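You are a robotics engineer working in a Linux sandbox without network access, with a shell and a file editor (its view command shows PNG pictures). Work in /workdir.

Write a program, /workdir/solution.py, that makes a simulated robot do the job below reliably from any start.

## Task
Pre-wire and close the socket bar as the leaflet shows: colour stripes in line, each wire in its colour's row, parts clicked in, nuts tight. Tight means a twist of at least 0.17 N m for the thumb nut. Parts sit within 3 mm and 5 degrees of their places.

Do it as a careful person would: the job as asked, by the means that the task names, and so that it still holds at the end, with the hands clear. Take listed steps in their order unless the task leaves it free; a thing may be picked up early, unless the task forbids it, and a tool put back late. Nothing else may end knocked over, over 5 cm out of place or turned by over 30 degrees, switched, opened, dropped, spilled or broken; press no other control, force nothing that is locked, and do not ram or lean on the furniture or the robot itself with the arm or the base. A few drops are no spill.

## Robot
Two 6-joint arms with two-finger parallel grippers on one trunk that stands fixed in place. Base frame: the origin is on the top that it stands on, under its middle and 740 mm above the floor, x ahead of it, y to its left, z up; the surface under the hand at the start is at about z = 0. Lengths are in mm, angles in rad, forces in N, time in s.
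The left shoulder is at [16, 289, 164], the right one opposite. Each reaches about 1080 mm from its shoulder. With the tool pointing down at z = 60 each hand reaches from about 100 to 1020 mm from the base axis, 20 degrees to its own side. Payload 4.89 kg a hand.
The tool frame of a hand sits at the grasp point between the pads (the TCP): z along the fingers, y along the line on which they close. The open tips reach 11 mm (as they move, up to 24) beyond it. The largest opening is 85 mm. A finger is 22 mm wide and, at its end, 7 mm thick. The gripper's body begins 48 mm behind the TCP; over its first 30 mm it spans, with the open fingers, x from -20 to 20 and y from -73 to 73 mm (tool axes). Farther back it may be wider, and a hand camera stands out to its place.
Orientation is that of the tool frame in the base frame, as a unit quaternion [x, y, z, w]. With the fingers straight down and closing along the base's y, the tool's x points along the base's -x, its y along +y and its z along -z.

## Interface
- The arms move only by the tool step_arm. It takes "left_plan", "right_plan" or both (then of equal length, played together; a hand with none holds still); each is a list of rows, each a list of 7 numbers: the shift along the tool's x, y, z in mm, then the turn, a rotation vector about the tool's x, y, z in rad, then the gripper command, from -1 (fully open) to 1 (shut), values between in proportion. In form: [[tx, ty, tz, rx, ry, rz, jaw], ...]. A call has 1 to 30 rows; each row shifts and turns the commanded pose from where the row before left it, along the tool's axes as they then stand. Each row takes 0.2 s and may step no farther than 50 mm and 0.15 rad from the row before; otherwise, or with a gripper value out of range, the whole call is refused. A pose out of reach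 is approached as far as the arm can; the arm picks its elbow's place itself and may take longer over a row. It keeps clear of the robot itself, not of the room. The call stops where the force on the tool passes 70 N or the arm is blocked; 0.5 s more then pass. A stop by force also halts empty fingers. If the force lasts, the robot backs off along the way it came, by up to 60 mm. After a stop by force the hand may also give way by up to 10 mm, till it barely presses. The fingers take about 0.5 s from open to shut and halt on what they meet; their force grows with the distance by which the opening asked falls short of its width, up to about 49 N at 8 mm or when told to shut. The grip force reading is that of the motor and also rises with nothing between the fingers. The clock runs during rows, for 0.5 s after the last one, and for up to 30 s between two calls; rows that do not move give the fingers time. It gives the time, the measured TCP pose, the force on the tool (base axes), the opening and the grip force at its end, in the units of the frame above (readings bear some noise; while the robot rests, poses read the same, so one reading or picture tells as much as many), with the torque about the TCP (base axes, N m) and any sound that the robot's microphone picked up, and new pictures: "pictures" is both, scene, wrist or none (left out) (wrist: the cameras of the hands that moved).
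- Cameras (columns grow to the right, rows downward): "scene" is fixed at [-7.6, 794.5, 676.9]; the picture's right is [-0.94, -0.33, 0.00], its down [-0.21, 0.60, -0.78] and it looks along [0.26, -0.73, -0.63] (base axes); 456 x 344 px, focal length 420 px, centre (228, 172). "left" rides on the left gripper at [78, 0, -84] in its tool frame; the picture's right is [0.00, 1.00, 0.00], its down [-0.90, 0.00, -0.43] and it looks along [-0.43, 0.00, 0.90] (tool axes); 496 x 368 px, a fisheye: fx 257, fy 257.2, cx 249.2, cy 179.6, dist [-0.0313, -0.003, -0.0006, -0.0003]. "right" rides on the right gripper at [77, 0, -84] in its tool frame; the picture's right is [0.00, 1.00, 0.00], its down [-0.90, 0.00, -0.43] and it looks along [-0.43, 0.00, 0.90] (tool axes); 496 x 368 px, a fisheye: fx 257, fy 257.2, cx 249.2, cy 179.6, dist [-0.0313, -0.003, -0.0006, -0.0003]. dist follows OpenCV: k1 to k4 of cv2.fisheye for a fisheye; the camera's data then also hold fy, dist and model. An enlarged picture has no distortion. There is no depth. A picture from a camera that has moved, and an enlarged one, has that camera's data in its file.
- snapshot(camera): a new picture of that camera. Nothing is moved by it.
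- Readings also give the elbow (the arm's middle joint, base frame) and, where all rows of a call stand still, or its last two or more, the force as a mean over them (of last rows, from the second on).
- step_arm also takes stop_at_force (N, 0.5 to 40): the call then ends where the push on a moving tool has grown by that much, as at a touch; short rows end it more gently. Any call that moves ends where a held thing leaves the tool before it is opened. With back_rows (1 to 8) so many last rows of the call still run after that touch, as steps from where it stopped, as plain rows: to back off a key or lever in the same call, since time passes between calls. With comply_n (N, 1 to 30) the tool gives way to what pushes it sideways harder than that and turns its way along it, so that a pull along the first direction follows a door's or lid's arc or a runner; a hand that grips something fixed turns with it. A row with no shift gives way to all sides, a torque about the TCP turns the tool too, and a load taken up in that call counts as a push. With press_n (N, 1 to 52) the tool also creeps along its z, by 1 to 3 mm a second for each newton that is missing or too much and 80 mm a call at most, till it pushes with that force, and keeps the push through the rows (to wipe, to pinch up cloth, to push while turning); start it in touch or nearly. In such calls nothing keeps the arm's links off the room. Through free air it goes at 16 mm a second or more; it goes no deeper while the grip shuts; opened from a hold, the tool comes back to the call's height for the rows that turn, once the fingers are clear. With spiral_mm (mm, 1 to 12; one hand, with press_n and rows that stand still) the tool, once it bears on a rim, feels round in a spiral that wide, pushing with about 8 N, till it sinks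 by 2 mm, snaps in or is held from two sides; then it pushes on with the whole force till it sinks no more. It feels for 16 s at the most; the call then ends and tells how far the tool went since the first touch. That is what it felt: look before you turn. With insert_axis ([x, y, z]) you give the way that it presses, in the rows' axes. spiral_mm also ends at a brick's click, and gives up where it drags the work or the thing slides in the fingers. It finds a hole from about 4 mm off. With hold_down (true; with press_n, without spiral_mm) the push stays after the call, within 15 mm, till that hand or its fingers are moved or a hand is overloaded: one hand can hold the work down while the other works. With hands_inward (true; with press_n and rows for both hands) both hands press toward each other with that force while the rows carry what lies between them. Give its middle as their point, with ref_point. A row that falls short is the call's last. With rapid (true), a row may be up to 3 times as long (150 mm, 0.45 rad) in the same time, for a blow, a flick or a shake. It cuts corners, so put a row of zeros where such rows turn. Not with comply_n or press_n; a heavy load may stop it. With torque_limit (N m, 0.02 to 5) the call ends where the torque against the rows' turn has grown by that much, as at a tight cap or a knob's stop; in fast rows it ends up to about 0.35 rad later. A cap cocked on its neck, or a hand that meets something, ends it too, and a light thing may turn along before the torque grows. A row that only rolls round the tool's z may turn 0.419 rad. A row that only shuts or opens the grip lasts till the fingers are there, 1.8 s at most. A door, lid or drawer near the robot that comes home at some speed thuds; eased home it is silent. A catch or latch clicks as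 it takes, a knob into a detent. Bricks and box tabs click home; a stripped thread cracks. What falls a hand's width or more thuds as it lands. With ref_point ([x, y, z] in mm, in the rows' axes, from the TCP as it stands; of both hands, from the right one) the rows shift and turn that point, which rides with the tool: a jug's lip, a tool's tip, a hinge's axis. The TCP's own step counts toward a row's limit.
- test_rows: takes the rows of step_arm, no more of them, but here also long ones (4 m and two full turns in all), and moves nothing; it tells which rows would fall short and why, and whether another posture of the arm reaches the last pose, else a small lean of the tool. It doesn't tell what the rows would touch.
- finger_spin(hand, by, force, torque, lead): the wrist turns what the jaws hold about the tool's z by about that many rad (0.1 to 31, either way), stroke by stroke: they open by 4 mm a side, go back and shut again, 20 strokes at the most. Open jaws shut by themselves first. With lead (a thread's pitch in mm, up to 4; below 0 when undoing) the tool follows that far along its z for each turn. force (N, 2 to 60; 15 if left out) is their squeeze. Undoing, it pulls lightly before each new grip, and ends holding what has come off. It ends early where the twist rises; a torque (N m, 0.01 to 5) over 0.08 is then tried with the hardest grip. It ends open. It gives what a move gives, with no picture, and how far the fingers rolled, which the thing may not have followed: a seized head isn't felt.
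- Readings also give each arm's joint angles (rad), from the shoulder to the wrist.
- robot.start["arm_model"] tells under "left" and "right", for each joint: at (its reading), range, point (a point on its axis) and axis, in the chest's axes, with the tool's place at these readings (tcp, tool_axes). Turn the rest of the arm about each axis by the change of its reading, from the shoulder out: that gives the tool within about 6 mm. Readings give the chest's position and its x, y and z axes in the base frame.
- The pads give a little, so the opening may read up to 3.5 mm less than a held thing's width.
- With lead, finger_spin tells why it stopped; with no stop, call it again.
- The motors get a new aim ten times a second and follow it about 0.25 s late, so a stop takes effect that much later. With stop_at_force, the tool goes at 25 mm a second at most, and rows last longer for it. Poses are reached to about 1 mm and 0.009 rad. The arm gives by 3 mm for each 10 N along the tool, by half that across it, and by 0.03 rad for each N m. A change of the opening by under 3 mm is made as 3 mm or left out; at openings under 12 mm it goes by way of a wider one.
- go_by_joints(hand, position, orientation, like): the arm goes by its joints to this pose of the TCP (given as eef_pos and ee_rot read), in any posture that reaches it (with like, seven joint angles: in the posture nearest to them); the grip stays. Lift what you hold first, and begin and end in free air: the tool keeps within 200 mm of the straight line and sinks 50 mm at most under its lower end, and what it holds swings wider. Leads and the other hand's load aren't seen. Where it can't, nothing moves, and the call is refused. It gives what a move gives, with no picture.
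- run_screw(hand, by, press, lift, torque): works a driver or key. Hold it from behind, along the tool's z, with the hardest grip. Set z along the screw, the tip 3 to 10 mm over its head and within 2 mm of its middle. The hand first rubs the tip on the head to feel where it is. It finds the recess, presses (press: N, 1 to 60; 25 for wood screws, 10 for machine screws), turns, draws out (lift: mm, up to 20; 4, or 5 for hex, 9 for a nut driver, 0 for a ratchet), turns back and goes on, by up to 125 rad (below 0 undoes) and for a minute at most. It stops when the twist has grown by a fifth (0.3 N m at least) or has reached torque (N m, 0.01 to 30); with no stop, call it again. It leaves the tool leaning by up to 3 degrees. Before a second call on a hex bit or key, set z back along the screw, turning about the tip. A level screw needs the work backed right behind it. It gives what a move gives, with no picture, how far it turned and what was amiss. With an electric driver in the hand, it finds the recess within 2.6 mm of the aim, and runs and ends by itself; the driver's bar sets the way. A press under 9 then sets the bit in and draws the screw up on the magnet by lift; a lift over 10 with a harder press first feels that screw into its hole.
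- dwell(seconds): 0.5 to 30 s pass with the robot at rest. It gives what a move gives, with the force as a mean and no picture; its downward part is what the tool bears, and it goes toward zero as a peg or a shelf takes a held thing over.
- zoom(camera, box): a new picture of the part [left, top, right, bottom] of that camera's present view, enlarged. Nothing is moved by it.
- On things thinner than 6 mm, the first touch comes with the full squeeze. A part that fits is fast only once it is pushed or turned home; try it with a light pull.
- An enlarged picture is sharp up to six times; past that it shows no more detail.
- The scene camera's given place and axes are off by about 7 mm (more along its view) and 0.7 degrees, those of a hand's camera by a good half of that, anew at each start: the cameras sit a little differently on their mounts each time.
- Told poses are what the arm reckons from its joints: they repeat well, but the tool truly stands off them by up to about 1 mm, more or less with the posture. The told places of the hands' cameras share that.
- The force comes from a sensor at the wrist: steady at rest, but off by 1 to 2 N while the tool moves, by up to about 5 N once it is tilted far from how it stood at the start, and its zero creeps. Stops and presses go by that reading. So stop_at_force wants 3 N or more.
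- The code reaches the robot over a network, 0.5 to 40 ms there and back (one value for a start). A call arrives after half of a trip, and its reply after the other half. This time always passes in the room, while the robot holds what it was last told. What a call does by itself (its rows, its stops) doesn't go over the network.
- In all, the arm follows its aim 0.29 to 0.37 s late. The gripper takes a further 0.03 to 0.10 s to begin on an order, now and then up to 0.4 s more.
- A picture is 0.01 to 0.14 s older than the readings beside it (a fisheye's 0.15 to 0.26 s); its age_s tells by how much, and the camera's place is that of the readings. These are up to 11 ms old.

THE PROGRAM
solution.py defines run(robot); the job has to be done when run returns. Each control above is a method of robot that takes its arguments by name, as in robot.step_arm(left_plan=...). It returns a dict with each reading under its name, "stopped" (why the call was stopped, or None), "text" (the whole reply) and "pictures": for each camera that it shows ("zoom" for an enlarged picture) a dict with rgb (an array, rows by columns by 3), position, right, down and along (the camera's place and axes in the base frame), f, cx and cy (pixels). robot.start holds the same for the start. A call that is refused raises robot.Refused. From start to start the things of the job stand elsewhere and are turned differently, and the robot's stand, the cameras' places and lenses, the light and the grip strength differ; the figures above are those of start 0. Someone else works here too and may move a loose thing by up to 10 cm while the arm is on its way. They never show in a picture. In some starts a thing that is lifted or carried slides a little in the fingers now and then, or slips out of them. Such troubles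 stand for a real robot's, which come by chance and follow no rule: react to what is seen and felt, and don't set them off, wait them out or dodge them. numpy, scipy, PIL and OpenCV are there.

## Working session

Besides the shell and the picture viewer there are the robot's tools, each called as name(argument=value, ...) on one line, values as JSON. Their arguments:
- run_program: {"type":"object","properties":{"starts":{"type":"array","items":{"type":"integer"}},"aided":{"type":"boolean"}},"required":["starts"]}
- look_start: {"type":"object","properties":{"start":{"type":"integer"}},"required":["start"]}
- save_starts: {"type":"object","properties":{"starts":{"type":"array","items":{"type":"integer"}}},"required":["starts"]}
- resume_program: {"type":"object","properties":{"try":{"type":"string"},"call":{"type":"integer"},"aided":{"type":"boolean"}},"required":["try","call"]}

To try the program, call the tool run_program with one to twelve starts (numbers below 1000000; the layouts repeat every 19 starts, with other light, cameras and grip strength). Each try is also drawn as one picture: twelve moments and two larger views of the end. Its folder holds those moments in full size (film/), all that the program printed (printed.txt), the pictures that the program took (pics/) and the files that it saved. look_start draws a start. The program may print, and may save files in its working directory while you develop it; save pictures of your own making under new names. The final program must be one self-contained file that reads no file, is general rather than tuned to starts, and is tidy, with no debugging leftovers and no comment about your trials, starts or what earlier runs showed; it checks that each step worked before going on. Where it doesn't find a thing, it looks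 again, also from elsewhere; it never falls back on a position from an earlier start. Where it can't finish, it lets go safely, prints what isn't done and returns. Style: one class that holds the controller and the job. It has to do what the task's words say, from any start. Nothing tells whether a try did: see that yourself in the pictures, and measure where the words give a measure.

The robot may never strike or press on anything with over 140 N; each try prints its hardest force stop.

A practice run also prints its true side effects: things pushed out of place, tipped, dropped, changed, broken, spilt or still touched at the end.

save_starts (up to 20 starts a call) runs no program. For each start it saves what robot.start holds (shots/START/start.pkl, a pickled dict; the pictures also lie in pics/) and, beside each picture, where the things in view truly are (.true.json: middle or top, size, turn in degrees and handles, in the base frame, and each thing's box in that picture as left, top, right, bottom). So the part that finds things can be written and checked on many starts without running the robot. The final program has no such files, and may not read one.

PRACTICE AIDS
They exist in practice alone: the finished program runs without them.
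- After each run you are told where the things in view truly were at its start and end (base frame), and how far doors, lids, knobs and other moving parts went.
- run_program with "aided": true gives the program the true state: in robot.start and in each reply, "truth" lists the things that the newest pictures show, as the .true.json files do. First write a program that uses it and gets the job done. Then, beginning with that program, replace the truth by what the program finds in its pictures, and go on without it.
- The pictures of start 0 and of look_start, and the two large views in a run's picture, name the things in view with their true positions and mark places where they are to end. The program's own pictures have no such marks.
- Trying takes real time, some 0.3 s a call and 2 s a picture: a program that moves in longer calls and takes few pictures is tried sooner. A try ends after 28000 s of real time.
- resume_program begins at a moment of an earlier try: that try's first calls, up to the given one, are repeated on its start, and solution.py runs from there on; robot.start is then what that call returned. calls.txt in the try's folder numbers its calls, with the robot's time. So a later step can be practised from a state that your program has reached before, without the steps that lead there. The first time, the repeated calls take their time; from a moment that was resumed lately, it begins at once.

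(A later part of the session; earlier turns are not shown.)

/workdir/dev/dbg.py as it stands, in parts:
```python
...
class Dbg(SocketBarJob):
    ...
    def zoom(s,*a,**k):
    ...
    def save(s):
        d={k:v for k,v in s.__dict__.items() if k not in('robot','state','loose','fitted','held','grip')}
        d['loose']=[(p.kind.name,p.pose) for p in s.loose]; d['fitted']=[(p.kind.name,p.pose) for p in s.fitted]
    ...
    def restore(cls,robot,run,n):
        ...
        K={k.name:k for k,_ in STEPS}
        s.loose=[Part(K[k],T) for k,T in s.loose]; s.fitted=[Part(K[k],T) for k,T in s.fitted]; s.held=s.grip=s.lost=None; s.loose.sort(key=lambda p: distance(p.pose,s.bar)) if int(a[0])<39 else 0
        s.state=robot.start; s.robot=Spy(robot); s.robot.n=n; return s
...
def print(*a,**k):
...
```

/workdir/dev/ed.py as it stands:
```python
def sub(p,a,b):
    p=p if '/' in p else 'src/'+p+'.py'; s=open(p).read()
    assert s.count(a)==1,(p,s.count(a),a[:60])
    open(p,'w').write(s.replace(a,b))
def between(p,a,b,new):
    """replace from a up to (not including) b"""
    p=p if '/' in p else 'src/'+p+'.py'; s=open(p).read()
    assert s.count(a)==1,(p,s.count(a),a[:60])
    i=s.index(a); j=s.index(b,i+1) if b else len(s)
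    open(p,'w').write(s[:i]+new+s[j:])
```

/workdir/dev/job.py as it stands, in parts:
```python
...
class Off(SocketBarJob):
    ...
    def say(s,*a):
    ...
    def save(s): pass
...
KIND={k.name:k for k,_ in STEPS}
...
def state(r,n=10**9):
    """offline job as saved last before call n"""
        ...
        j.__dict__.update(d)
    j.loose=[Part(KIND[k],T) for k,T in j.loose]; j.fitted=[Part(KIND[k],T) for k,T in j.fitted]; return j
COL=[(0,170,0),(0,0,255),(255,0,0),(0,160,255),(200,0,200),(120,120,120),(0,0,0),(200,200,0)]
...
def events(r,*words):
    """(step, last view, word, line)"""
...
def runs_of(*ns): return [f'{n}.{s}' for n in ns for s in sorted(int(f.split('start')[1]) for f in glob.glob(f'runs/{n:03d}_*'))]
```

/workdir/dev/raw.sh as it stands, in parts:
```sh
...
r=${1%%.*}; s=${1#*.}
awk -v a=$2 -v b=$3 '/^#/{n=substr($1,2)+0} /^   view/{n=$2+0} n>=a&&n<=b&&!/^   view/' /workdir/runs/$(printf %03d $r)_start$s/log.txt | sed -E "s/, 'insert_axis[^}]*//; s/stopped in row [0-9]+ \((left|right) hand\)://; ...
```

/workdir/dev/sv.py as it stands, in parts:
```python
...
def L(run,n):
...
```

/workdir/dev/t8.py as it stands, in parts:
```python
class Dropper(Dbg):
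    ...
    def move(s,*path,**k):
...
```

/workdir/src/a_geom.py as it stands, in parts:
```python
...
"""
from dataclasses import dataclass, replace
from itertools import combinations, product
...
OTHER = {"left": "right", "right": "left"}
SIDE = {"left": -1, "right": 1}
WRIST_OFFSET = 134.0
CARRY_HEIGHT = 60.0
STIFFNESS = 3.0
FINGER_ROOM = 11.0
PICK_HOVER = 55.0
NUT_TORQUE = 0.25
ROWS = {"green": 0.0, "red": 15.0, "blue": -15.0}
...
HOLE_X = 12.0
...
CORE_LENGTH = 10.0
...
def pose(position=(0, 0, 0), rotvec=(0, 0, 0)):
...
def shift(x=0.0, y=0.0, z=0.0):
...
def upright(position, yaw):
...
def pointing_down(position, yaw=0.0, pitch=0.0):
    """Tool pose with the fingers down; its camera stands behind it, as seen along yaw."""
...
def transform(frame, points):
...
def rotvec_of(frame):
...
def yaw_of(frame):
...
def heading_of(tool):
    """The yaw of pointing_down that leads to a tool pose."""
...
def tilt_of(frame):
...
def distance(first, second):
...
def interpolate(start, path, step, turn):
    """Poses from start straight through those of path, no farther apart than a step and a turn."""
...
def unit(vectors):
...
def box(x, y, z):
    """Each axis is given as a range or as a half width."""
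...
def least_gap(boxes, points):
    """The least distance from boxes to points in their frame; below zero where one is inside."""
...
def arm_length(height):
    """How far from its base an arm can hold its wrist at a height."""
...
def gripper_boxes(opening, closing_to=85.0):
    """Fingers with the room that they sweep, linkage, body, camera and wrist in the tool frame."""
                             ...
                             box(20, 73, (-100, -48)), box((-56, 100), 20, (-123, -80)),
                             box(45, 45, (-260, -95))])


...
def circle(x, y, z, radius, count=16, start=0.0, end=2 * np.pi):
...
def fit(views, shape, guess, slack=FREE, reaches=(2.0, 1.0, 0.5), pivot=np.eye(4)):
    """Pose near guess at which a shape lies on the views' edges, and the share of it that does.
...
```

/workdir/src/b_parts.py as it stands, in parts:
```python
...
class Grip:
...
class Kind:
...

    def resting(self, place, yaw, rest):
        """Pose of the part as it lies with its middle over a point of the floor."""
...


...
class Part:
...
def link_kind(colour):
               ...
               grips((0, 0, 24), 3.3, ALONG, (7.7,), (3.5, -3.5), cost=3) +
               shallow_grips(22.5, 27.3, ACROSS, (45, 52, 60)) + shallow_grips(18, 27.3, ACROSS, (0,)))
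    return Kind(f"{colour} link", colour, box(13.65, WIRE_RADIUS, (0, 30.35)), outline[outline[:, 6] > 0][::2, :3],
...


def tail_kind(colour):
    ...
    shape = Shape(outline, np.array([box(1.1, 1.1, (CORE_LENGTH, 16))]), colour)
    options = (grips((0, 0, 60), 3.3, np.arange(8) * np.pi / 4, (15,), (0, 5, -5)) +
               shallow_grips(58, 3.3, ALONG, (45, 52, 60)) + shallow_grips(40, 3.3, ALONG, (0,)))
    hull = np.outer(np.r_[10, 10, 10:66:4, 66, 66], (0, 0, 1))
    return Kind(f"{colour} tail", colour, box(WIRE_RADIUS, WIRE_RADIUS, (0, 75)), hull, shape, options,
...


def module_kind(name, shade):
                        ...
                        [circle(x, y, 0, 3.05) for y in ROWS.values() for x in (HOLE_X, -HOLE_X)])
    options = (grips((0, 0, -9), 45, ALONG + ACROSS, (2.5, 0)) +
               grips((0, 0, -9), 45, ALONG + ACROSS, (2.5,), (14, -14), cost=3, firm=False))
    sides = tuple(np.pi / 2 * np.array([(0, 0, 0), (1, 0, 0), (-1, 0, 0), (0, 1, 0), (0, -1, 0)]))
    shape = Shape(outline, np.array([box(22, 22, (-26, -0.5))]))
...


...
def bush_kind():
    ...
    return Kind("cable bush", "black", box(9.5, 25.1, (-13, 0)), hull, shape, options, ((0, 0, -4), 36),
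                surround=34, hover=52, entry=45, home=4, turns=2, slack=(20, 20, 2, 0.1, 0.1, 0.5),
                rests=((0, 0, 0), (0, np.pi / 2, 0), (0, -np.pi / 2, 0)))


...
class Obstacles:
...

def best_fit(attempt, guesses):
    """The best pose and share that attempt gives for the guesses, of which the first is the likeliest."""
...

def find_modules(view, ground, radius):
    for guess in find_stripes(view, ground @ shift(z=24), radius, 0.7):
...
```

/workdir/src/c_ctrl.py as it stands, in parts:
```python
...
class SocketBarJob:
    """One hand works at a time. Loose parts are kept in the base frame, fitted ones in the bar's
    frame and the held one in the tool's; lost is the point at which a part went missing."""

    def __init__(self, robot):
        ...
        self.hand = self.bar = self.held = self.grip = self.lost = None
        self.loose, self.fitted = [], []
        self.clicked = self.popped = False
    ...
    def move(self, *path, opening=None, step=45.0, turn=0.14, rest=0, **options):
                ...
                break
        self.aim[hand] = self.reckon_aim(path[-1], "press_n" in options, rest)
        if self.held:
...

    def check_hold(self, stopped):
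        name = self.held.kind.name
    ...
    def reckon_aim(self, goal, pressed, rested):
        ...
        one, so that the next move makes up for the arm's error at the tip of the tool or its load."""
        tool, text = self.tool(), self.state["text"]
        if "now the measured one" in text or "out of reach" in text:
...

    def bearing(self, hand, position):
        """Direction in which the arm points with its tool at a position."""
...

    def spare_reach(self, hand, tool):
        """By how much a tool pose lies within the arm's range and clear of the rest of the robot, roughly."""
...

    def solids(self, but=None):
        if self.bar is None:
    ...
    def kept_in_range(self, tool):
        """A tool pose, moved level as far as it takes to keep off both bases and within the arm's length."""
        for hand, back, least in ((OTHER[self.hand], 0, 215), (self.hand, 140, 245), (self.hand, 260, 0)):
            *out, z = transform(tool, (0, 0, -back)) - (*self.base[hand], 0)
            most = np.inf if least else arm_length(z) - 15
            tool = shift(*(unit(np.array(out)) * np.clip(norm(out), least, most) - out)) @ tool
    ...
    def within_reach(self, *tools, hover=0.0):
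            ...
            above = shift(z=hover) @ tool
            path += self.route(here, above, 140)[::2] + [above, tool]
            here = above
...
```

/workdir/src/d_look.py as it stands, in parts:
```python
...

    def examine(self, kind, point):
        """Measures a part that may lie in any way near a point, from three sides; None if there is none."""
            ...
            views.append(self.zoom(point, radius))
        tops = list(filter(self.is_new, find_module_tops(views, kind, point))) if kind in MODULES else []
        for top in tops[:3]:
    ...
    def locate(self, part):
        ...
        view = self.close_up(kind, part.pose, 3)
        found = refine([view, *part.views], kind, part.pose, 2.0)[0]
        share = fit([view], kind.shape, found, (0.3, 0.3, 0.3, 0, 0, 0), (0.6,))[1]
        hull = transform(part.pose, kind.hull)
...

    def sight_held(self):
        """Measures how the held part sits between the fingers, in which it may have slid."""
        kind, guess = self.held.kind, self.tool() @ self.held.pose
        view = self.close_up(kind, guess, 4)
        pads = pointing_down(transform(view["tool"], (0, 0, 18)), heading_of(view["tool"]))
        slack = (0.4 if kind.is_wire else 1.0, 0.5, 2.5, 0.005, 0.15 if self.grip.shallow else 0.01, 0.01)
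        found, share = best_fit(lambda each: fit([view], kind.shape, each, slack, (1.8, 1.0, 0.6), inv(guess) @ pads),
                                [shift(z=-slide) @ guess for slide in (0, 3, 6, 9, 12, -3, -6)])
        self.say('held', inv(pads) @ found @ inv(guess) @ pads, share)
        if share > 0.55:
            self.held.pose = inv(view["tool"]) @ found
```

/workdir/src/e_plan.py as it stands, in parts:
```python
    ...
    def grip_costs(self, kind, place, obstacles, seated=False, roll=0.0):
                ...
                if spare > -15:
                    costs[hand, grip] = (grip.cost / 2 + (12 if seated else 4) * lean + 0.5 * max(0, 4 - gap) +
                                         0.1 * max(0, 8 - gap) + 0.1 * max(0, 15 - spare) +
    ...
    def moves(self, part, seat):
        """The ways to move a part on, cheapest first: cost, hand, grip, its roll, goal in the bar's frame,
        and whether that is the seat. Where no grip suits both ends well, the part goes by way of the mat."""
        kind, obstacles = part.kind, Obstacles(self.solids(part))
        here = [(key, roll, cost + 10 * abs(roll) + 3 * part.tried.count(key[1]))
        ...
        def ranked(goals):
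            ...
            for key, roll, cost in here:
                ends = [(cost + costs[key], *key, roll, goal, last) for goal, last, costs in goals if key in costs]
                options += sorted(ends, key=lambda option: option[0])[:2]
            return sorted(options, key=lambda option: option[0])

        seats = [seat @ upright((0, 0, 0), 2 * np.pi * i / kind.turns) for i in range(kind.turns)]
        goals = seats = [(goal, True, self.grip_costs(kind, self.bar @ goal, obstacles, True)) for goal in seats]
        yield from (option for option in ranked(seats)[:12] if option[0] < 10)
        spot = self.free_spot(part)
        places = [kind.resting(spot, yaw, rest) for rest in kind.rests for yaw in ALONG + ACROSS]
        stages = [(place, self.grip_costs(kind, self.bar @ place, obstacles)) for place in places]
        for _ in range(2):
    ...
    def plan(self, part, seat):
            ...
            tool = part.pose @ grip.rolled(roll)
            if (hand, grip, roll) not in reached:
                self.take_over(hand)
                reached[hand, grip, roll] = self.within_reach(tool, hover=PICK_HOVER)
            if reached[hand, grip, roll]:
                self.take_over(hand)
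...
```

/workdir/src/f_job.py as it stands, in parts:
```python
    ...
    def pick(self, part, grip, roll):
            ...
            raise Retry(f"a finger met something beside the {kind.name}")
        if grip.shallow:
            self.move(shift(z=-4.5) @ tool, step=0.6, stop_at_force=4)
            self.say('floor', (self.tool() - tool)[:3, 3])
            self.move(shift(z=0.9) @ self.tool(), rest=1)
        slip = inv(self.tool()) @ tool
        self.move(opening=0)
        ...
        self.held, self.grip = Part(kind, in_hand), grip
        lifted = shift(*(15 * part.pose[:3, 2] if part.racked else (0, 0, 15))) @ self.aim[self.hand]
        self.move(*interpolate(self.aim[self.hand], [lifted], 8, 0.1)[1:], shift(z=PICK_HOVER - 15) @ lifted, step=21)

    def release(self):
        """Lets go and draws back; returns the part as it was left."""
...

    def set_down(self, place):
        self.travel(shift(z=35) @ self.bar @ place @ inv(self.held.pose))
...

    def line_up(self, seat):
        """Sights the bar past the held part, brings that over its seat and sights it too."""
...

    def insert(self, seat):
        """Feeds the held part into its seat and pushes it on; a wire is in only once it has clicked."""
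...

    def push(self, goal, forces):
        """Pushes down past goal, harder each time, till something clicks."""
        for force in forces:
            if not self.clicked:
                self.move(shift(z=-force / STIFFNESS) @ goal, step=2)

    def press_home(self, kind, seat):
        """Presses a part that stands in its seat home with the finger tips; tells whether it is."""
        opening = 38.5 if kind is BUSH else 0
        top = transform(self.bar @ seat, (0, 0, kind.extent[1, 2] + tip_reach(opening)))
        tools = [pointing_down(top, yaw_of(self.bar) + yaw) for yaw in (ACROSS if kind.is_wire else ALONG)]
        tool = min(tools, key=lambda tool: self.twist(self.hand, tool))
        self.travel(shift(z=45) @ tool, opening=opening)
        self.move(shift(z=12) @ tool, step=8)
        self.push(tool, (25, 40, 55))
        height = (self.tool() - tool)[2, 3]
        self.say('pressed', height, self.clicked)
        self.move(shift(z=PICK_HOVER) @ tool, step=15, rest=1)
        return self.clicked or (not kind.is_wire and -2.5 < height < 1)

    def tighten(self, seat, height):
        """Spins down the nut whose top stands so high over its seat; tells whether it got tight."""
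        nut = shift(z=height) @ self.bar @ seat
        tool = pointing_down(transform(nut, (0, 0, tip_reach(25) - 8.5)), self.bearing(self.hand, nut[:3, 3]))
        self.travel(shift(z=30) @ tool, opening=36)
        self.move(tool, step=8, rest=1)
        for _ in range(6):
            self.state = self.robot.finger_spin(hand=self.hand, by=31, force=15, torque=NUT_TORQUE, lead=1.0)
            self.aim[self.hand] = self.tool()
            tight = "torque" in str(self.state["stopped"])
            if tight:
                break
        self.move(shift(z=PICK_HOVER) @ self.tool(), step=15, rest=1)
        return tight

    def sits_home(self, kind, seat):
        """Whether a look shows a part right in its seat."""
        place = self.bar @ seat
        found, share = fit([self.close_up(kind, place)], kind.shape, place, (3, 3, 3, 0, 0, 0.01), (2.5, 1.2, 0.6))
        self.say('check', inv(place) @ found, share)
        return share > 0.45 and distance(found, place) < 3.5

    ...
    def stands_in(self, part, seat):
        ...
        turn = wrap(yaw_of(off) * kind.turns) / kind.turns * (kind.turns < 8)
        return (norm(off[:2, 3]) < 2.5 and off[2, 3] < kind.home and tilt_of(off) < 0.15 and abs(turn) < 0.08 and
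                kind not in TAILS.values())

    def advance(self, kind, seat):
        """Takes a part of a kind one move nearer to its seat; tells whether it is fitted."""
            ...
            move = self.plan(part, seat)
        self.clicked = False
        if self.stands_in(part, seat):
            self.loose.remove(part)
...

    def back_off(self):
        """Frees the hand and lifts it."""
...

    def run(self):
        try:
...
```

```bash
cd /workdir && dev/raw.sh 44.16 488 516 190; grep "^#500 \|^#511 " runs/044_start16/log.txt | cut -c150-600; python3 dev/sv.py 44.16 4 0.8 490-515
```

```text
#488 l [439.9, 11.9, 43.7] y-88.9 t0.1 F[0.2, -0.8, -0.6] o69.1 g0.0 sf10 
#489 l [439.8, 12.0, 44.0] y-89.0 t0.1 F[0.6, -1.3, -0.3] o58.0 g49.8 
#490 l [439.4, 12.0, 99.1] y-88.9 t0.2 F[0.7, -0.6, -1.4] o58.0 g49.7 
#491 l [380.0, -8.1, 152.1] y-89.9 t0.0 F[0.6, -0.2, -1.1] o58.0 g49.4 
#493 l [219.5, -8.7, 151.9] y-89.9 t0.0 F[0.9, -0.5, -1.2] o58.0 g50.2 
 bar [-0.33 -0.15 -0.19] r[0. 0.] yaw 0.00 0.87
#495 l [300.5, -8.5, 152.0] y-89.9 t0.0 F[0.0, -0.9, -0.6] o58.0 g49.7 
 held [-0.9 -0.1 -1.19] r[-0. 0.24] yaw -0.19 0.81
#497 l [299.0, -8.6, 144.9] y-90.4 t0.4 F[0.5, -0.8, -1.2] o58.0 g49.8 
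 entry [-0.9 -0.66]
#498 l [299.5, -8.8, 68.3] y-90.3 t1.5 F[0.8, 0.5, 0.9] o58.0 g50.0 sf11 FSTOP
 lowered 13.08 off [-0.35 -0.72]
 held [ 0.54 -0.04 0.26] r[-0. 0.19] yaw -0.18 0.85
#500 l [300.0, -8.6, 61.0] y-90.0 t2.6 F[0.0, 0.5, 0.3] o58.0 g50.4 SPIRAL SANK went [0.5, 0.2, -7.5]
 spiral [ 0.51 -0.36 5.4 ] False
#501 l [299.9, -7.1, 150.3] y-90.5 t1.1 F[0.4, -0.3, -1.4] o58.0 g49.6 
#502 l [379.5, -8.2, 150.5] y-90.5 t1.1 F[0.1, -0.4, -0.6] o58.0 g49.6 
#504 l [219.8, -7.1, 150.3] y-90.5 t1.1 F[0.4, -0.1, -1.0] o58.0 g50.1 
 bar [-0.04 0.32 0.17] r[0. 0.] yaw -0.08 0.87
#506 l [298.7, -8.6, 150.9] y-90.5 t1.1 F[-0.3, 0.0, -0.8] o58.0 g50.0 
 held [ 0.24 -0.28 2.24] r[-0.02 -0.09] yaw -0.14 0.77
#508 l [298.8, -8.6, 147.7] y-91.0 t1.1 F[0.6, -0.4, -0.8] o58.0 g49.4 
 entry [-0.3 -0.15]
#509 l [298.9, -9.3, 72.5] y-90.5 t1.4 F[2.1, -0.1, -2.0] o58.0 g50.1 sf11 FSTOP
 lowered 14.62 off [-0. -0.81]
 held [ 0.16 -0.58 0.52] r[-0.05 -0.02] yaw -0.11 0.85
#511 l [300.1, -8.0, 60.5] y-91.8 t1.3 F[-0.3, -3.9, -2.8] o58.3 g49.7 SPIRAL went [1.5, 1.3, -0.7]
 spiral [1.01 0.7 1.87] False
#512 l [299.9, -7.9, 60.5] y-91.8 t1.5 F[-1.7, -2.8, -2.0] o58.3 g50.0 
#513 l [300.1, -7.8, 60.5] y-95.8 t1.8 F[0.7, -0.9, 0.0] o66.0 g0.1 
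#514 l [300.5, -6.7, 116.0] y-95.8 t1.8 F[0.6, -0.4, -0.6] o66.0 g0.0 
 released 2.31 clicked False
 check [0.75 0.34 0.02] r[0. 0.] yaw -0.22 0.95
 SAVED at call 515
 ===== 17 cable bush
 plan cable bush left last True cost 1.32 w 19 lean 0.0 0.0 roll 0 [-0. -0. 18.9] [84. 0. 51.6] r[0. 0.] yaw 180.00
0037927110494970066, 0.999964024576495]} stopped in row 2 (left hand): it sank and bears again, or is held from two sides; the commanded pose is now the measured one the left tool went since the first touch: [0.5, 0.2, -7.5]
 0.008066429561854915, 0.9999511678526856]}  the left tool went since the first touch: [1.5, 1.3, -0.7]
```

View /workdir/dev/a.png

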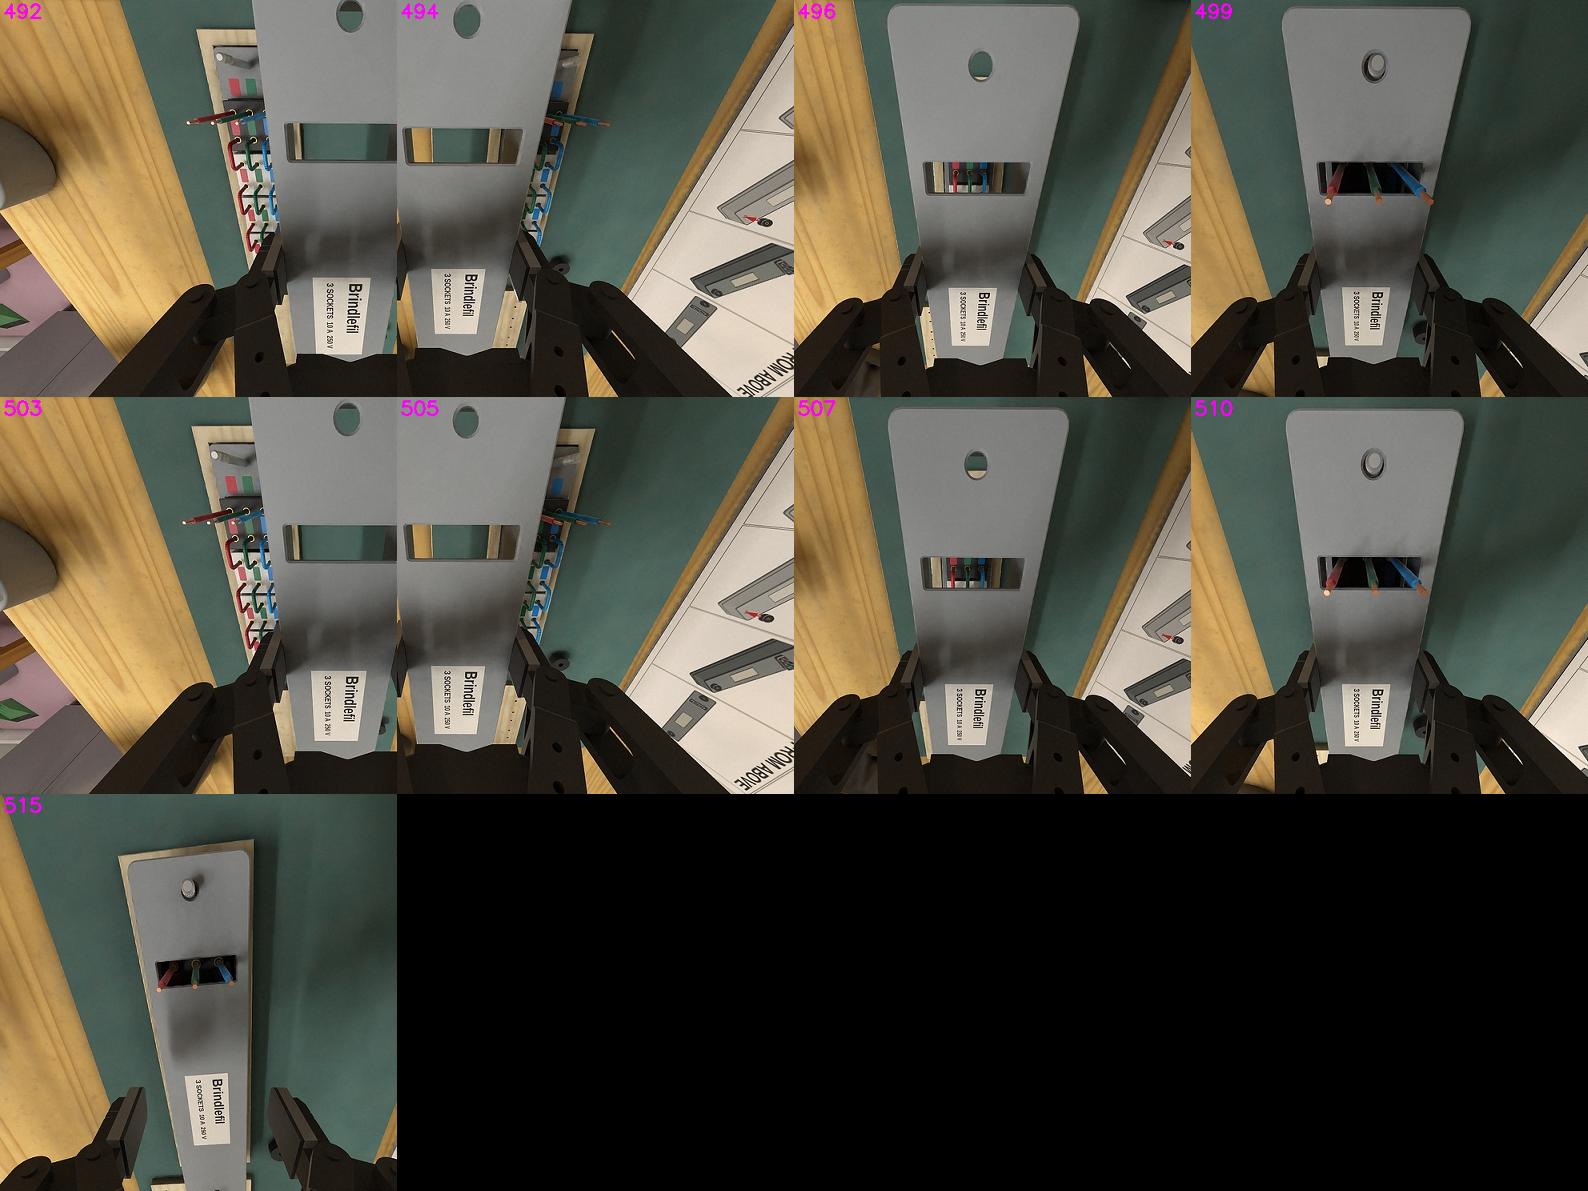

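```bash
cd /workdir && grep "^#37[1-4] " runs/044_start10/log.txt | cut -c1-400; sed -n 372,375p runs/044_start10/calls.txt | cut -c1-300; grep -h "^#" runs/04[0-4]*/log.txt | grep -v " test " | sed -E 's/^#[0-9]+ [0-9]+s //; s/\[[^]]*\]//g; s/\{[^}]*\}//; s/-?[0-9.]+/N/g; s/left|right/H/g; s/ [lr] / /; s/(N, )+N/N/g' | cut -c20-200 | sort | uniq -c | sort -rn | head -30
```

```text
#371 568s step l [323.2, 310.9, 107.6] y-24.4 t19.8 F[0.3, -0.5, 0.3] o27.6 g46.0   left hand out of reach, approached as far as the arm can: row 8 (row 8: the arm would meet the robot's body; short by 19.0 mm and 0.0 rad)
#372 574s step l [323.1, 310.8, 107.6] y-24.3 t19.8 F[0.1, 0.0, 0.1] o27.6 g46.2 {'stop_at_force': 4} 
#373 576s step l [322.9, 310.9, 193.1] y-24.3 t19.7 F[0.0, -0.3, -0.2] o27.6 g46.0  
#374 577s step l [322.9, 310.9, 193.0] y-24.3 t19.7 F[-0.1, 0.2, -0.1] o35.1 g0.0   heard: thud
372 574.5 s step_arm
373 575.6 s step_arm
374 576.6 s step_arm
375 578.1 s step_arm
   6452   
    376    hardest press of base, trunk or arm so far: N N stops so far: N
    240    heard: snap
    168   stopped in row N (H hand): the force on the tool changed by as much as was asked; the commanded pose now lies on the row's line, as far along as the tool got
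     48    fingers rolled: N strokes: N
     27   stopped in row N (H hand): it sank and bears again, or is held from two sides; the commanded pose is now the measured one the H tool went since the first touch:  heard: snap
     24   the twist at the wrist rose to the torque asked for fingers rolled: N strokes: N
     13   stopped in row N (H hand): the force on the tool changed by as much as was asked; the commanded pose now lies on the row's line, as far along as the tool got hardest press of base
     11   stopped in row N (H hand): the held thing H the tool; the commanded pose is now the measured one
     11   stopped in row N (H hand): it sank and bears again, or is held from two sides; the commanded pose is now the measured one the H tool went since the first touch: 
     11    H hand out of reach, approached as far as the arm can: row N (row N: the arm would meet the robot's body; short by N mm and N rad)
     10    the H tool went since the first touch: 
      4   stopped in row N (H hand): the arm was blocked (forearm on something outside); the commanded pose is now the measured one the H forearm leant on something, up to N N hardest press
      4   stopped in row N (H hand): it sank and bears again, or is held from two sides; the commanded pose is now the measured one the H tool went since the first touch:  hardest press of 
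      3    H hand out of reach, approached as far as the arm can: row N (row N: the arm would meet the other arm; short by N mm and N rad)
      2   stopped in row N (H hand): it sank and bears again, or is held from two sides; the commanded pose is now the measured one the H tool went since the first touch:  heard: snap harde
      2    the H forearm leant on something, up to N N hardest press of base, trunk or arm so far: N N stops so far: N
      2    heard: snap hardest press of base, trunk or arm so far: N N stops so far: N
      1   stopped in row N (H hand): the force on the tool changed by as much as was asked; the commanded pose now lies on the row's line, as far along as the tool got heard: snap
      1   stopped in row N (H hand): the force on the tool changed by as much as was asked; the commanded pose now lies on the row's line, as far along as the tool got heard: pop, pop, pop
      1    the H tool went since the first touch:  heard: pop
      1    the H forearm leant on something, up to N N
      1    heard: thud
      1    heard: pop
      1    H hand out of reach, approached as far as the arm can: row N (row N: the arm can't take that pose from this posture; short by N mm and N rad) hardest press of base, trunk or arm 
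```

```bash
cd /workdir && grep -H "leant on" runs/0*/log.txt | sed -E 's/runs\///; s/\/log.txt//; s/; the commanded pose is now the measured one//; s/hardest press.*//' | cut -c1-260
```

```text
043_start11:#798 1436s step r [353.2, -90.1, 99.2] y-20.4 t61.3 F[0.3, -1.4, 1.6] o38.4 g0.1   the right forearm leant on something, up to 18 N
043_start11:#799 1438s step r [348.4, -88.5, 103.8] y-20.3 t61.5 F[0.3, -1.6, 1.4] o38.4 g0.1 {'stop_at_force': 10} stopped in row 4 (right hand): the arm was blocked (forearm on something outside) the right forearm leant on something, up to 78 N 
043_start13:#241 403s step r [296.3, 171.4, 80.5] y39.9 t60.5 F[0.4, -3.2, 2.3] o38.9 g0.0 {'stop_at_force': 10} stopped in row 7 (right hand): the arm was blocked (forearm on something outside) the right forearm leant on something, up to 71 N 
043_start13:#260 433s step r [297.4, 170.3, 65.1] y-139.6 t60.1 F[0.7, -3.8, 2.8] o38.9 g0.0 {'stop_at_force': 10}  the right forearm leant on something, up to 60 N 
043_start13:#261 435s step r [296.6, 172.3, 79.7] y-139.8 t60.4 F[0.7, -3.6, 2.6] o38.9 g0.0 {'stop_at_force': 4} stopped in row 5 (right hand): the arm was blocked (forearm on something outside) the right forearm leant on something, up to 77 N 
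043_start13:#305 512s step r [297.7, 169.4, 65.6] y41.3 t60.1 F[0.8, -3.5, 2.8] o38.9 g0.1 {'stop_at_force': 10}  the right forearm leant on something, up to 69 N 
043_start13:#306 514s step r [296.3, 171.2, 80.5] y41.3 t60.5 F[0.9, -3.2, 2.0] o38.9 g0.1 {'stop_at_force': 4} stopped in row 4 (right hand): the arm was blocked (forearm on something outside) the right forearm leant on something, up to 80 N 
```

```bash
cd /workdir && cp -r src /tmp/src_44 && PYTHONPATH=dev python3 - <<'EOP'
from ed import *
# ---- parts
sub('a_geom','STIFFNESS = 3.0\n','STIFFNESS = 3.0\nOUTWARD_GIVE = 0.045\nTURN_GIVE = 0.03\n')
sub('a_geom','box(45, 45, (-260, -95))','box(45, 45, (-310, -95))')
sub('b_parts','''    def resting(self, place, yaw, rest):''','''    def equal_poses(self, place):
        return [place @ upright((0, 0, 0), 2 * np.pi * i / self.turns) for i in range(self.turns)]

    def resting(self, place, yaw, rest):''')
sub('b_parts','ACROSS, (45, 52, 60))','ACROSS, (38, 45, 52))')
sub('b_parts','''(0, 5, -5)) +
               shallow_grips(58, 3.3, ALONG, (45, 52, 60))''','''(0, 5, -5)) +
               grips((0, 0, 60), 3.3, ACROSS, (6,), (0, 7.5, -7.5), cost=8) +
               shallow_grips(58, 3.3, ALONG, (38, 45, 52))''')
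sub('b_parts','''    options = (grips((0, 0, -9), 45, ALONG + ACROSS, (2.5, 0)) +
               grips((0, 0, -9), 45, ALONG + ACROSS, (2.5,), (14, -14), cost=3, firm=False))
''','''    options = grips((0, 0, -9), 45, ALONG + ACROSS, (2.5, 0))
    for yaw in ALONG + ACROSS:
        options += grips((16 * np.cos(yaw), 16 * np.sin(yaw), -9), 45, (yaw, yaw + np.pi), (2.5,), cost=4, firm=False)
''')
between('b_parts','def best_fit(','def find_modules(','''def leaning(guess, angle):
    """A pose, and six more that lean away from it."""
    return [guess] + [guess @ pose(rotvec=angle * each) for each in circle(0, 0, 0, 1, 6)[:, 3:6]]


def best_fit(attempt, guesses, enough=0.82):
    """The best pose and share that attempt gives for the guesses, of which the first is the likeliest."""
    best = attempt(guesses[0])
    bound = best[1] + 0.08
    for guess in guesses[1:]:
        if best[1] < enough:
            result = attempt(guess)
            if result[1] > max(bound, best[1]):
                best = result
    return best


''')
# ---- controller
sub('c_ctrl','''    frame and the held one in the tool's; lost is the point at which a part went missing."""''','''    frame, as are the slots that wires have left in the rack, and the held one in the tool's; lost is
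    the point at which a part went missing."""''')
sub('c_ctrl','self.loose, self.fitted = [], []','self.loose, self.fitted, self.slots = [], [], []')
between('c_ctrl','''        self.aim[hand] = self.reckon_aim(''','''    def check_hold''','''        pressed = "press_n" in options
        if not (stopped or pressed) and distance(self.tool(), path[-1]) > 8 + norm(self.force()) / 2:
            stopped = "out of reach"
        self.aim[hand] = self.tool() if stopped == "out of reach" else self.reckon_aim(path[-1], pressed, rest)
        if self.held:
            self.check_hold(stopped)
        return stopped

''')
between('c_ctrl','''        tool, text = self.tool(), self.state["text"]''','''    def bearing(''','''        tool = self.tool()
        if "now the measured one" in self.state["text"]:
            return tool
        if pressed or self.state["stopped"]:
            aim = pose(rotvec=-TURN_GIVE * np.array(self.state[f"{self.hand}_moment"])) @ tool if pressed else goal
            return shift(*(tool - aim)[:3, 3]) @ shift(z=-self.force()[2] / STIFFNESS) @ aim
        tip = shift(*(self.held.pose[:3, 3] if self.held else (0, 0, 20)))
        error, share = inv(goal @ tip) @ tool @ tip, 0.7 * bool(rested)
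        return goal @ tip @ pose(share * error[:3, 3], share * rotvec_of(error)) @ inv(tip)

''')
between('c_ctrl','''    def spare_reach(''','''    def solids(''','''    def forearm_end(self, hand, tool):
        wrist = transform(tool, (0, 0, -260))
        arm = upright(wrist, self.bearing(hand, wrist))
        outward, upward = 100 * unit((tool[:3, 2] @ arm[:3, :3])[::2])
        return transform(arm, (upward, -SIDE[hand] * WRIST_OFFSET, -outward))

    def spare_reach(self, hand, tool):
        """By how much, roughly, a tool pose lies within the arm's range, with the arm clear of the rest
        of the robot, the work and the leaflet."""
        wrist, heel = transform(tool, [(0, 0, -260), (0, 0, -140)]) - (*self.base[hand], 0)
        rim = transform(tool, [(0, 0, -140), (100, 0, -100), (-50, 0, -100), (0, 73, -60), (0, -73, -60),
                               (0, 50, 0), (0, -50, 0)])
        apart, forearm = norm(rim[:, :2] - self.base[OTHER[hand]], axis=1), self.forearm_end(hand, tool)
        spare = min(arm_length(wrist[2]) - norm(wrist[:2]), norm(heel[:2]) - 235, norm(wrist[:2]) - 225,
                    815 + 0.4 * wrist[0] - SIDE[hand] * wrist[1], 150 * (2.95 - self.twist(hand, tool)),
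                    apart.min() - 100, apart[0] - 45 - 0.4 * heel[2], forearm[2] - 140)
        if self.bar is None:
            return spare
        return min(spare, least_gap(LEAFLET[1][None], transform(inv(self.bar @ LEAFLET[0]), [forearm])) - 70)

''')
sub('c_ctrl','''(self.hand, 260, 0)):''','''(self.hand, 260, 235)):''')
sub('c_ctrl','most = np.inf if least else arm_length(z) - 15','most = arm_length(z) - 15 if back == 260 else np.inf')
sub('c_ctrl','[::2] + [above, tool]','[::2] + [above, shift(z=hover / 2) @ tool, tool]')
# ---- looking
between('d_look','''    def examine(''','''        tops = list(''','''    def views_around(self, point, radius):
        self.take_over(self.hand_for(point))
        for turn in (-2.1, 0, 2.1):
            self.face(point, 175 + radius, self.bearing(self.hand, point) + turn, pitch=-0.25, above=0.1)
            yield self.zoom(point, radius)

    def examine(self, kind, point):
        """Measures a part that may lie in any way near a point, from three sides; None if there is none."""
        views = list(self.views_around(point, norm(np.ptp(kind.extent, axis=0)) / 2 + 25))
''')
sub('d_look','''        found = refine([view, *part.views], kind, part.pose, 2.0)[0]
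''','''        guesses = leaning(part.pose, 0.04) if part.racked else [part.pose]
        found = best_fit(lambda guess: refine([view, *part.views], kind, guess, 2.0), guesses)[0]
''')
between('d_look','''    def sight_held(''',None,'''    def sight_held(self):
        """Measures how the held part sits between the fingers. It may have slid, and a link that is held
        by its two legs may have twisted."""
        kind, guess = self.held.kind, self.tool() @ self.held.pose
        view = self.close_up(kind, guess, 4)
        pads = pointing_down(transform(view["tool"], (0, 0, 18)), heading_of(view["tool"]))
        twists = (0.2, -0.2, 0.4, -0.4) if kind.is_wire and self.width() > 2 * HOLE_X else ()
        guesses = [shift(z=-slide) @ guess for slide in (0, 3, 6, 9, 12, -3, -6)]
        guesses[1:1] = [pads @ upright((0, 0, 0), twist) @ inv(pads) @ guess for twist in twists]
        slack = (0.4 if kind.is_wire else 1.0, 0.5, 2.5, 0.005, 0.15 if self.grip.shallow else 0.01,
                 0.08 if twists else 0.01)
        found, share = best_fit(lambda each: fit([view], kind.shape, each, slack, (1.8, 1.0, 0.6), inv(each) @ pads),
                                guesses, 0.9 if twists else 0.82)
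        self.say('held', inv(pads) @ found @ inv(guess) @ pads, share)
        if share > 0.55:
            self.held.pose = inv(view["tool"]) @ found

    def check_wires(self, seat):
        """Looks at the fitted wires around a seat after a pop; one that leans has come loose."""
        lids = [(self.bar @ part.pose, part.kind.extent[None]) for part in self.fitted if part.kind in (COVER, BUSH)]
        wires = [part for part in self.fitted if part.kind.is_wire and
                 (part.kind in TAILS.values() if lids else distance(part.pose, seat) < 60)]
        views = wires and list(self.views_around(transform(self.bar, np.mean([part.middle for part in wires], 0)), 75))
        views, self.popped = [{**view, "solids": view["solids"] + lids} for view in views], False
        for part in wires:
            found, share = best_fit(lambda guess: refine(views, part.kind, guess, 2.0),
                                    leaning(self.bar @ part.pose, 0.09))
            self.say('wirecheck', part.kind.name, inv(self.bar @ part.pose) @ found, share)
            if share > 0.55 and tilt_of(found) > 0.045:
                self.fitted.remove(part)
                self.loose.append(Part(part.kind, found, views))
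''')
# ---- planning
sub('e_plan','''                ends = [(cost + costs[key], *key, roll, goal, last) for goal, last, costs in goals if key in costs]
''','''                ends = [(cost + costs[key], *key, roll, goal, last) for goal, last, costs in goals
                        if key in costs and not (roll and last)]
''')
between('e_plan','''        seats = [seat @ upright''','''        yield from (option''','''        goals = seats = [(goal, True, self.grip_costs(kind, self.bar @ goal, obstacles, True))
                         for goal in kind.equal_poses(seat)]
''')
sub('e_plan','''        stages = [(place''','''        for slot in [slot for slot in self.slots if slot.kind.turns == kind.turns and kind.is_wire][-3:]:
            places += kind.equal_poses(slot.pose)
        stages = [(place''')
sub('e_plan','''and whether that is the seat. Where no grip suits both ends well, the part goes by way of the mat."""''','''and whether that is the seat. Where no grip suits both ends well, the part goes by way of the mat
        or the rack."""''')
sub('e_plan','(12 if seated else 4) * lean','(20 if seated else 4) * lean')
sub('e_plan','''            if (hand, grip, roll) not in reached:
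                self.take_over(hand)
''','''            if (hand, grip, roll) not in reached:
                self.take_over(hand)
                self.opening[hand] = grip.width + FINGER_ROOM
''')
# ---- handling
between('f_job','''        if grip.shallow:
            self.move(shift(z=-4.5)''','''        slip = inv(''','''        if grip.shallow:
            self.move(shift(z=-4.5) @ tool, step=0.6, stop_at_force=4)
            self.say('floor', (self.tool() - tool)[:3, 3])
''')
between('f_job','''        lifted = shift(*(15''','''    def release(''','''
    def lift(self, part):
        """Lifts a part that has been gripped; a wire is first drawn out of its holes."""
        if part.racked:
            foot = transform(part.pose, (0, 0, CORE_LENGTH / 2)) - (0, 0, CORE_LENGTH / 2)
            self.slots.append(Part(part.kind, inv(self.bar) @ upright(foot, yaw_of(part.pose))))
        start = self.aim[self.hand]
        free = shift(*(15 * part.pose[:3, 2] if part.racked else (0, 0, 15))) @ start
        self.move(*interpolate(start, [free], 8, 0.1)[1:], shift(z=PICK_HOVER - 15) @ free, step=21)

''')
between('f_job','''    def set_down(''','''    def line_up(''','''    def feel_for_hole(self, force):
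        self.move(rest=1, press_n=force, spiral_mm=3, insert_axis=(-self.aim[self.hand][2, :3]).tolist())

    def set_down(self, place):
        """Puts the held part on the mat or into the rack."""
        kind = self.held.kind
        self.travel(shift(z=35) @ self.bar @ place @ inv(self.held.pose))
        self.sight_held()
        goal = self.bar @ place @ inv(self.held.pose)
        self.move(shift(z=30) @ goal, shift(z=14) @ goal, step=10, rest=1, stop_at_force=10)
        self.move(shift(z=-10) @ goal, step=1, stop_at_force=4)
        if Part(kind, self.bar @ place).racked and (self.tool() - goal)[2, 3] > kind.home:
            self.feel_for_hole(5)
            if (self.tool() - goal)[2, 3] > kind.home:
                raise Retry(f"the {kind.name} does not go into the rack")
        self.move(self.tool())
        self.loose.append(self.release())

    def lay_aside(self):
        """Lowers whatever is held, however it sits in the fingers, onto the mat."""
        spot = transform(self.bar @ shift(z=15), self.free_spot())
        tools = [upright(spot, turn) @ pose(rotvec=rotvec_of(self.tool())) for turn in ALONG + ACROSS]
        tool = max(tools, key=lambda tool: min(30, self.spare_reach(self.hand, tool)))
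        self.travel(shift(z=85) @ tool, exactly=False)
        self.move(shift(z=-85) @ self.tool(), step=3, stop_at_force=4)
        self.move(self.tool())
        self.lost = self.release().middle

''')
between('f_job','''    def insert(''','''    def press_home(''','''    def push(self, goal, forces):
        """Pushes down past goal, harder each time, till something clicks. The arm gives outward as well."""
        bearing = self.bearing(self.hand, goal[:3, 3])
        give = np.array([OUTWARD_GIVE * np.cos(bearing), OUTWARD_GIVE * np.sin(bearing), 1 / STIFFNESS])
        for force in forces:
            if not self.clicked:
                self.move(shift(*-force * give) @ goal, step=2)

    def push_held(self, seat):
        """Pushes the held part on if it has entered its seat; tells whether it may be let go, which a wire
        may only once it has clicked."""
        kind, aim, goal = self.held.kind, self.aim[self.hand], self.bar @ seat @ inv(self.held.pose)
        if not self.clicked and abs((self.tool() - goal)[2, 3]) > kind.home:
            return False
        self.push(shift(z=(goal - aim)[2, 3]) @ aim, kind.pushes)
        self.move(self.tool())
        return self.clicked or not kind.is_wire

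    def insert(self, seat):
        """Feeds the held part into its seat, unless it sits so that the fingers have no room there."""
        kind = self.held.kind
        for _ in range(4):
            self.line_up(seat)
            goal = self.bar @ seat @ inv(self.held.pose)
            if kind.is_wire and Obstacles(self.solids()).gap(goal, gripper_boxes(self.grip.width + 8, self.width())) < 0:
                return False
            self.move(shift(z=kind.hover) @ goal, shift(z=kind.entry) @ goal, step=12, rest=1)
            for height in (*range(kind.entry - 14, 14, -14), -1):
                self.say('entry', (self.tool() @ self.held.pose - goal @ self.held.pose)[:2, 3], np.degrees(rotvec_of(self.tool() @ inv(goal))))
                if self.move(shift(z=height) @ goal, step=1.5 + kind.entry / 30, rest=height > 0, stop_at_force=11):
                    break
            self.say('lowered', (self.tool() - goal)[2, 3], 'off', (self.tool() @ self.held.pose - goal @ self.held.pose)[:2, 3])
            if not (self.clicked or kind.is_wire) and (self.tool() - goal)[2, 3] > kind.home:
                self.sight_held()
            if self.push_held(seat):
                return True
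            self.feel_for_hole(20 if kind.is_wire or kind in MODULES else 9)
            self.say('spiral', (self.tool() - goal)[:3, 3], self.clicked, self.state[f"{self.hand}_moment"])
            if self.push_held(seat):
                return True
            self.move(shift(z=kind.hover) @ goal, step=15, rest=1)
        raise Retry(f"the {kind.name} does not go in")

''')
sub('b_parts','surround=34, hover=52, entry=45, home=4, turns=2, slack=(20, 20, 2, 0.1, 0.1, 0.5),','surround=34, hover=52, entry=45, home=4, pushes=(), turns=2, slack=(20, 20, 2, 0.1, 0.1, 0.5),')
sub('f_job','(3, 3, 3, 0, 0, 0.01), (2.5, 1.2, 0.6))','(3, 3, 1.5, 0, 0, 0.01), (2.5, 1.2, 0.6))')
sub('f_job','return share > 0.45 and distance(found, place) < 3.5','return share > 0.45 and distance(found, place) < 4.5')
between('f_job','''        return (norm(off[:2, 3]) < 2.5''','''    def advance(''','''        return norm(off[:2, 3]) < 2.5 and off[2, 3] < kind.home and tilt_of(off) < 0.2 and abs(turn) < 0.08

''')
between('f_job','''        self.clicked = False
        if self.stands_in''','''    def back_off(''','''        self.clicked, entered = False, self.stands_in(part, seat)
        if entered and not (kind.is_wire and move and move[3]):
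            self.loose.remove(part)
            self.fasten(replace(part, views=()), seat)
            return True
        if move is None:
            self.loose.remove(part)
            self.loose.insert(0, replace(part, views=()))
            raise Retry(f"the {kind.name} can't be gripped where it lies")
        grip, roll, goal, last = move
        if part.views[0]["hand"] != self.hand:
            return False
        self.pick(part, grip, roll)
        if entered:
            self.move(self.bar @ goal @ inv(self.held.pose), step=1.5)
        if not (entered and self.push_held(goal)):
            self.lift(part)
            if not (last and self.insert(goal)):
                self.set_down(self.slots[-1].pose if last else goal)
                return False
        part = self.release()
        self.say('released', (part.pose - self.bar @ seat)[2, 3], 'clicked', self.clicked)
        self.fasten(part, seat)
        return True

''')
between('f_job','''    def run(self):''',None,'''    def open_steps(self):
        return [(kind, seat) for kind, seat in STEPS if not any(np.allclose(part.pose, seat) for part in self.fitted)]

    def run(self):
        troubles = (Failed, Retry, self.robot.Refused)
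        try:
            if self.bar is None:
                self.prepare()
            while self.open_steps():
                kind, seat = self.open_steps()[0]
                self.save()
                self.say('=====', len(self.fitted), kind.name)
                self.install(kind, seat)
                if self.popped:
                    self.check_wires(seat)
            self.save()
            print("The socket bar is assembled.")
        except troubles as reason:
            print(f"Stopped: {reason}. Not fitted:", ", ".join(kind.name for kind, _ in self.open_steps()))
            self.say('STOPPED', reason)
            with suppress(*troubles):
                self.back_off()
        with suppress(*troubles):
            self.swing(-0.1 * SIDE[self.hand])
''')
sub('a_geom','from dataclasses import','from contextlib import suppress\nfrom dataclasses import')
sub('dev/dbg.py',"if k not in('robot','state','loose','fitted','held','grip')}","if k not in('robot','state','loose','fitted','held','grip','slots')}; d['slots_']=[(p.kind.name,p.pose) for p in s.slots]")
sub('dev/dbg.py',"s.held=s.grip=s.lost=None;","s.held=s.grip=s.lost=None; s.slots=[Part(K[k],T) for k,T in s.__dict__.pop('slots_',[])];")
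sub('dev/job.py',"j.fitted=[Part(KIND[k],T) for k,T in j.fitted]; return j","j.fitted=[Part(KIND[k],T) for k,T in j.fitted]; j.slots=[Part(KIND[k],T) for k,T in j.__dict__.get('slots_',[])]; return j")
EOP
./mk full
```

```text
built
```

```bash
cd /workdir && PYTHONPATH=dev python3 - <<'EOP'
from ed import *
sub('f_job','if not self.clicked and abs((self.tool() - goal)[2, 3]) > kind.home:','if not (self.clicked or -8 < (self.tool() - goal)[2, 3] < kind.home):')
sub('f_job','''            if kind.is_wire and Obstacles(self.solids()).gap(goal, gripper_boxes(self.grip.width + 8, self.width())) < 0:
''','''            fingers = gripper_boxes(self.grip.width + 8, self.width())
            if kind.is_wire and self.slots and Obstacles(self.solids()).gap(goal, fingers) < 0:
''')
between('f_job','''            while self.open_steps():''','''        except troubles''','''            self.assemble()
            print("The socket bar is assembled.")
''')
sub('f_job','''    def run(self):
''','''    def assemble(self):
        for _ in range(len(STEPS) + 8):
            kind, seat = self.open_steps()[0]
            self.save()
            self.say('=====', len(self.fitted), kind.name)
            self.install(kind, seat)
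            if self.popped:
                self.check_wires(seat)
            if not self.open_steps():
                return
        raise Failed("wires keep coming loose")

    def run(self):
''')
EOP
./mk full; cat > dev/y.py <<'EOP'
from job import *
import time
class H(Off):
    def tool(s,h=None): return s.v['tool']
    def close_up(s,*a): return s.v
    def width(s): return s.v['width']
    def say(s,*a): s.out=a
for r in runs_of(44):
    row=[]
    for step,n,w,l in events(r,'plan','held'):
        if w=='plan': plan=l; continue
        if 'link' not in plan or 'w 27.3' not in plan or 'lean 0.0' not in plan: continue
        p=np.array(re.search(r'roll \S+ \[(.*?)\]',plan)[1].split(),float)
        if p[2]<30: continue
        j=H(None); j.v=L(r,n); kind=STEPS[step][0]; res=[]
        for yaw in ACROSS[:1+(abs(p[1])>1)]:
            j.grip=Grip(pointing_down(p,yaw),27.3,0); j.held=Part(kind,inv(j.grip.tool)); j.sight_held(); res.append(j.out)
        o=max(res,key=lambda o:o[2]-.01*abs(o[1][2,3])); row.append(f'{np.degrees(yaw_of(o[1])):.1f}/{o[1][2,3]:.0f}/{o[2]:.2f}')
    print(r,*row)
j=state('44.7',574); part=[p for p in j.loose if p.kind is SOCKET][0]; t=time.time()
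for i,m in enumerate(list(j.moves(part,STEPS[3][1]))):
    T=part.pose@m[2].tool
    if T[0,3]>183 and i<100: print(i,round(m[0],1),m[1],T[:3,3],round(np.pi-tilt_of(T),2),m[3])
print(time.time()-t)
EOP
python3 dev/y.py
```

```text
built
44.1 0.8/-0/1.00 0.7/0/0.99 -0.4/-0/0.98 -24.0/-1/1.00
44.2 -0.5/0/1.00 0.1/1/1.00 -0.6/1/0.98 -0.4/1/0.94 -0.7/1/0.87 -0.5/2/0.88
44.4 0.1/1/0.99 -0.2/1/0.92 -0.2/1/0.98 0.3/0/1.00 0.2/1/0.91 0.5/1/0.98
44.6 0.1/0/1.00 1.0/-0/0.98 0.1/1/0.98 0.5/1/1.00 -0.3/1/0.98 -0.1/1/0.99
44.7
44.9 -0.5/-0/1.00 0.1/-0/0.98 0.1/0/1.00 0.3/-0/0.91 0.0/0/0.79 -0.4/0/0.80
44.10 0.8/0/0.98 0.4/0/1.00 14.6/1/0.99 0.1/-1/0.98 -0.4/1/0.97 -0.1/1/0.97
44.12 0.2/0/1.00 0.2/0/0.99 -0.4/1/0.98 0.2/0/0.98 -0.3/1/0.91 -0.3/-0/0.98
44.14 -0.6/1/0.95 0.8/1/0.99 -0.4/0/0.98 -0.1/1/1.00 1.4/-1/0.87 -0.6/1/0.98
44.16 0.1/1/0.93 -0.1/0/0.99 -1.7/-0/0.92 0.1/0/0.92 -0.6/1/0.96 0.6/-0/0.90
44.17 0.0/1/0.99 0.6/2/0.93 -0.5/1/0.99 -0.2/1/1.00 -0.8/2/0.92 -0.4/1/0.86
44.18 0.6/0/0.94 0.7/1/0.98 0.1/1/0.95 0.8/1/0.99 0.2/-1/0.90 1.2/1/0.95
79 10.9 right [183.25 375.11  36.54] 0.0 0
88 11.0 right [185.66 375.66  36.38] 0.13 0
89 11.0 right [183.25 375.11  36.54] 0.0 0
94 11.1 right [185.66 375.66  36.38] 0.13 0
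3.9341959953308105
```

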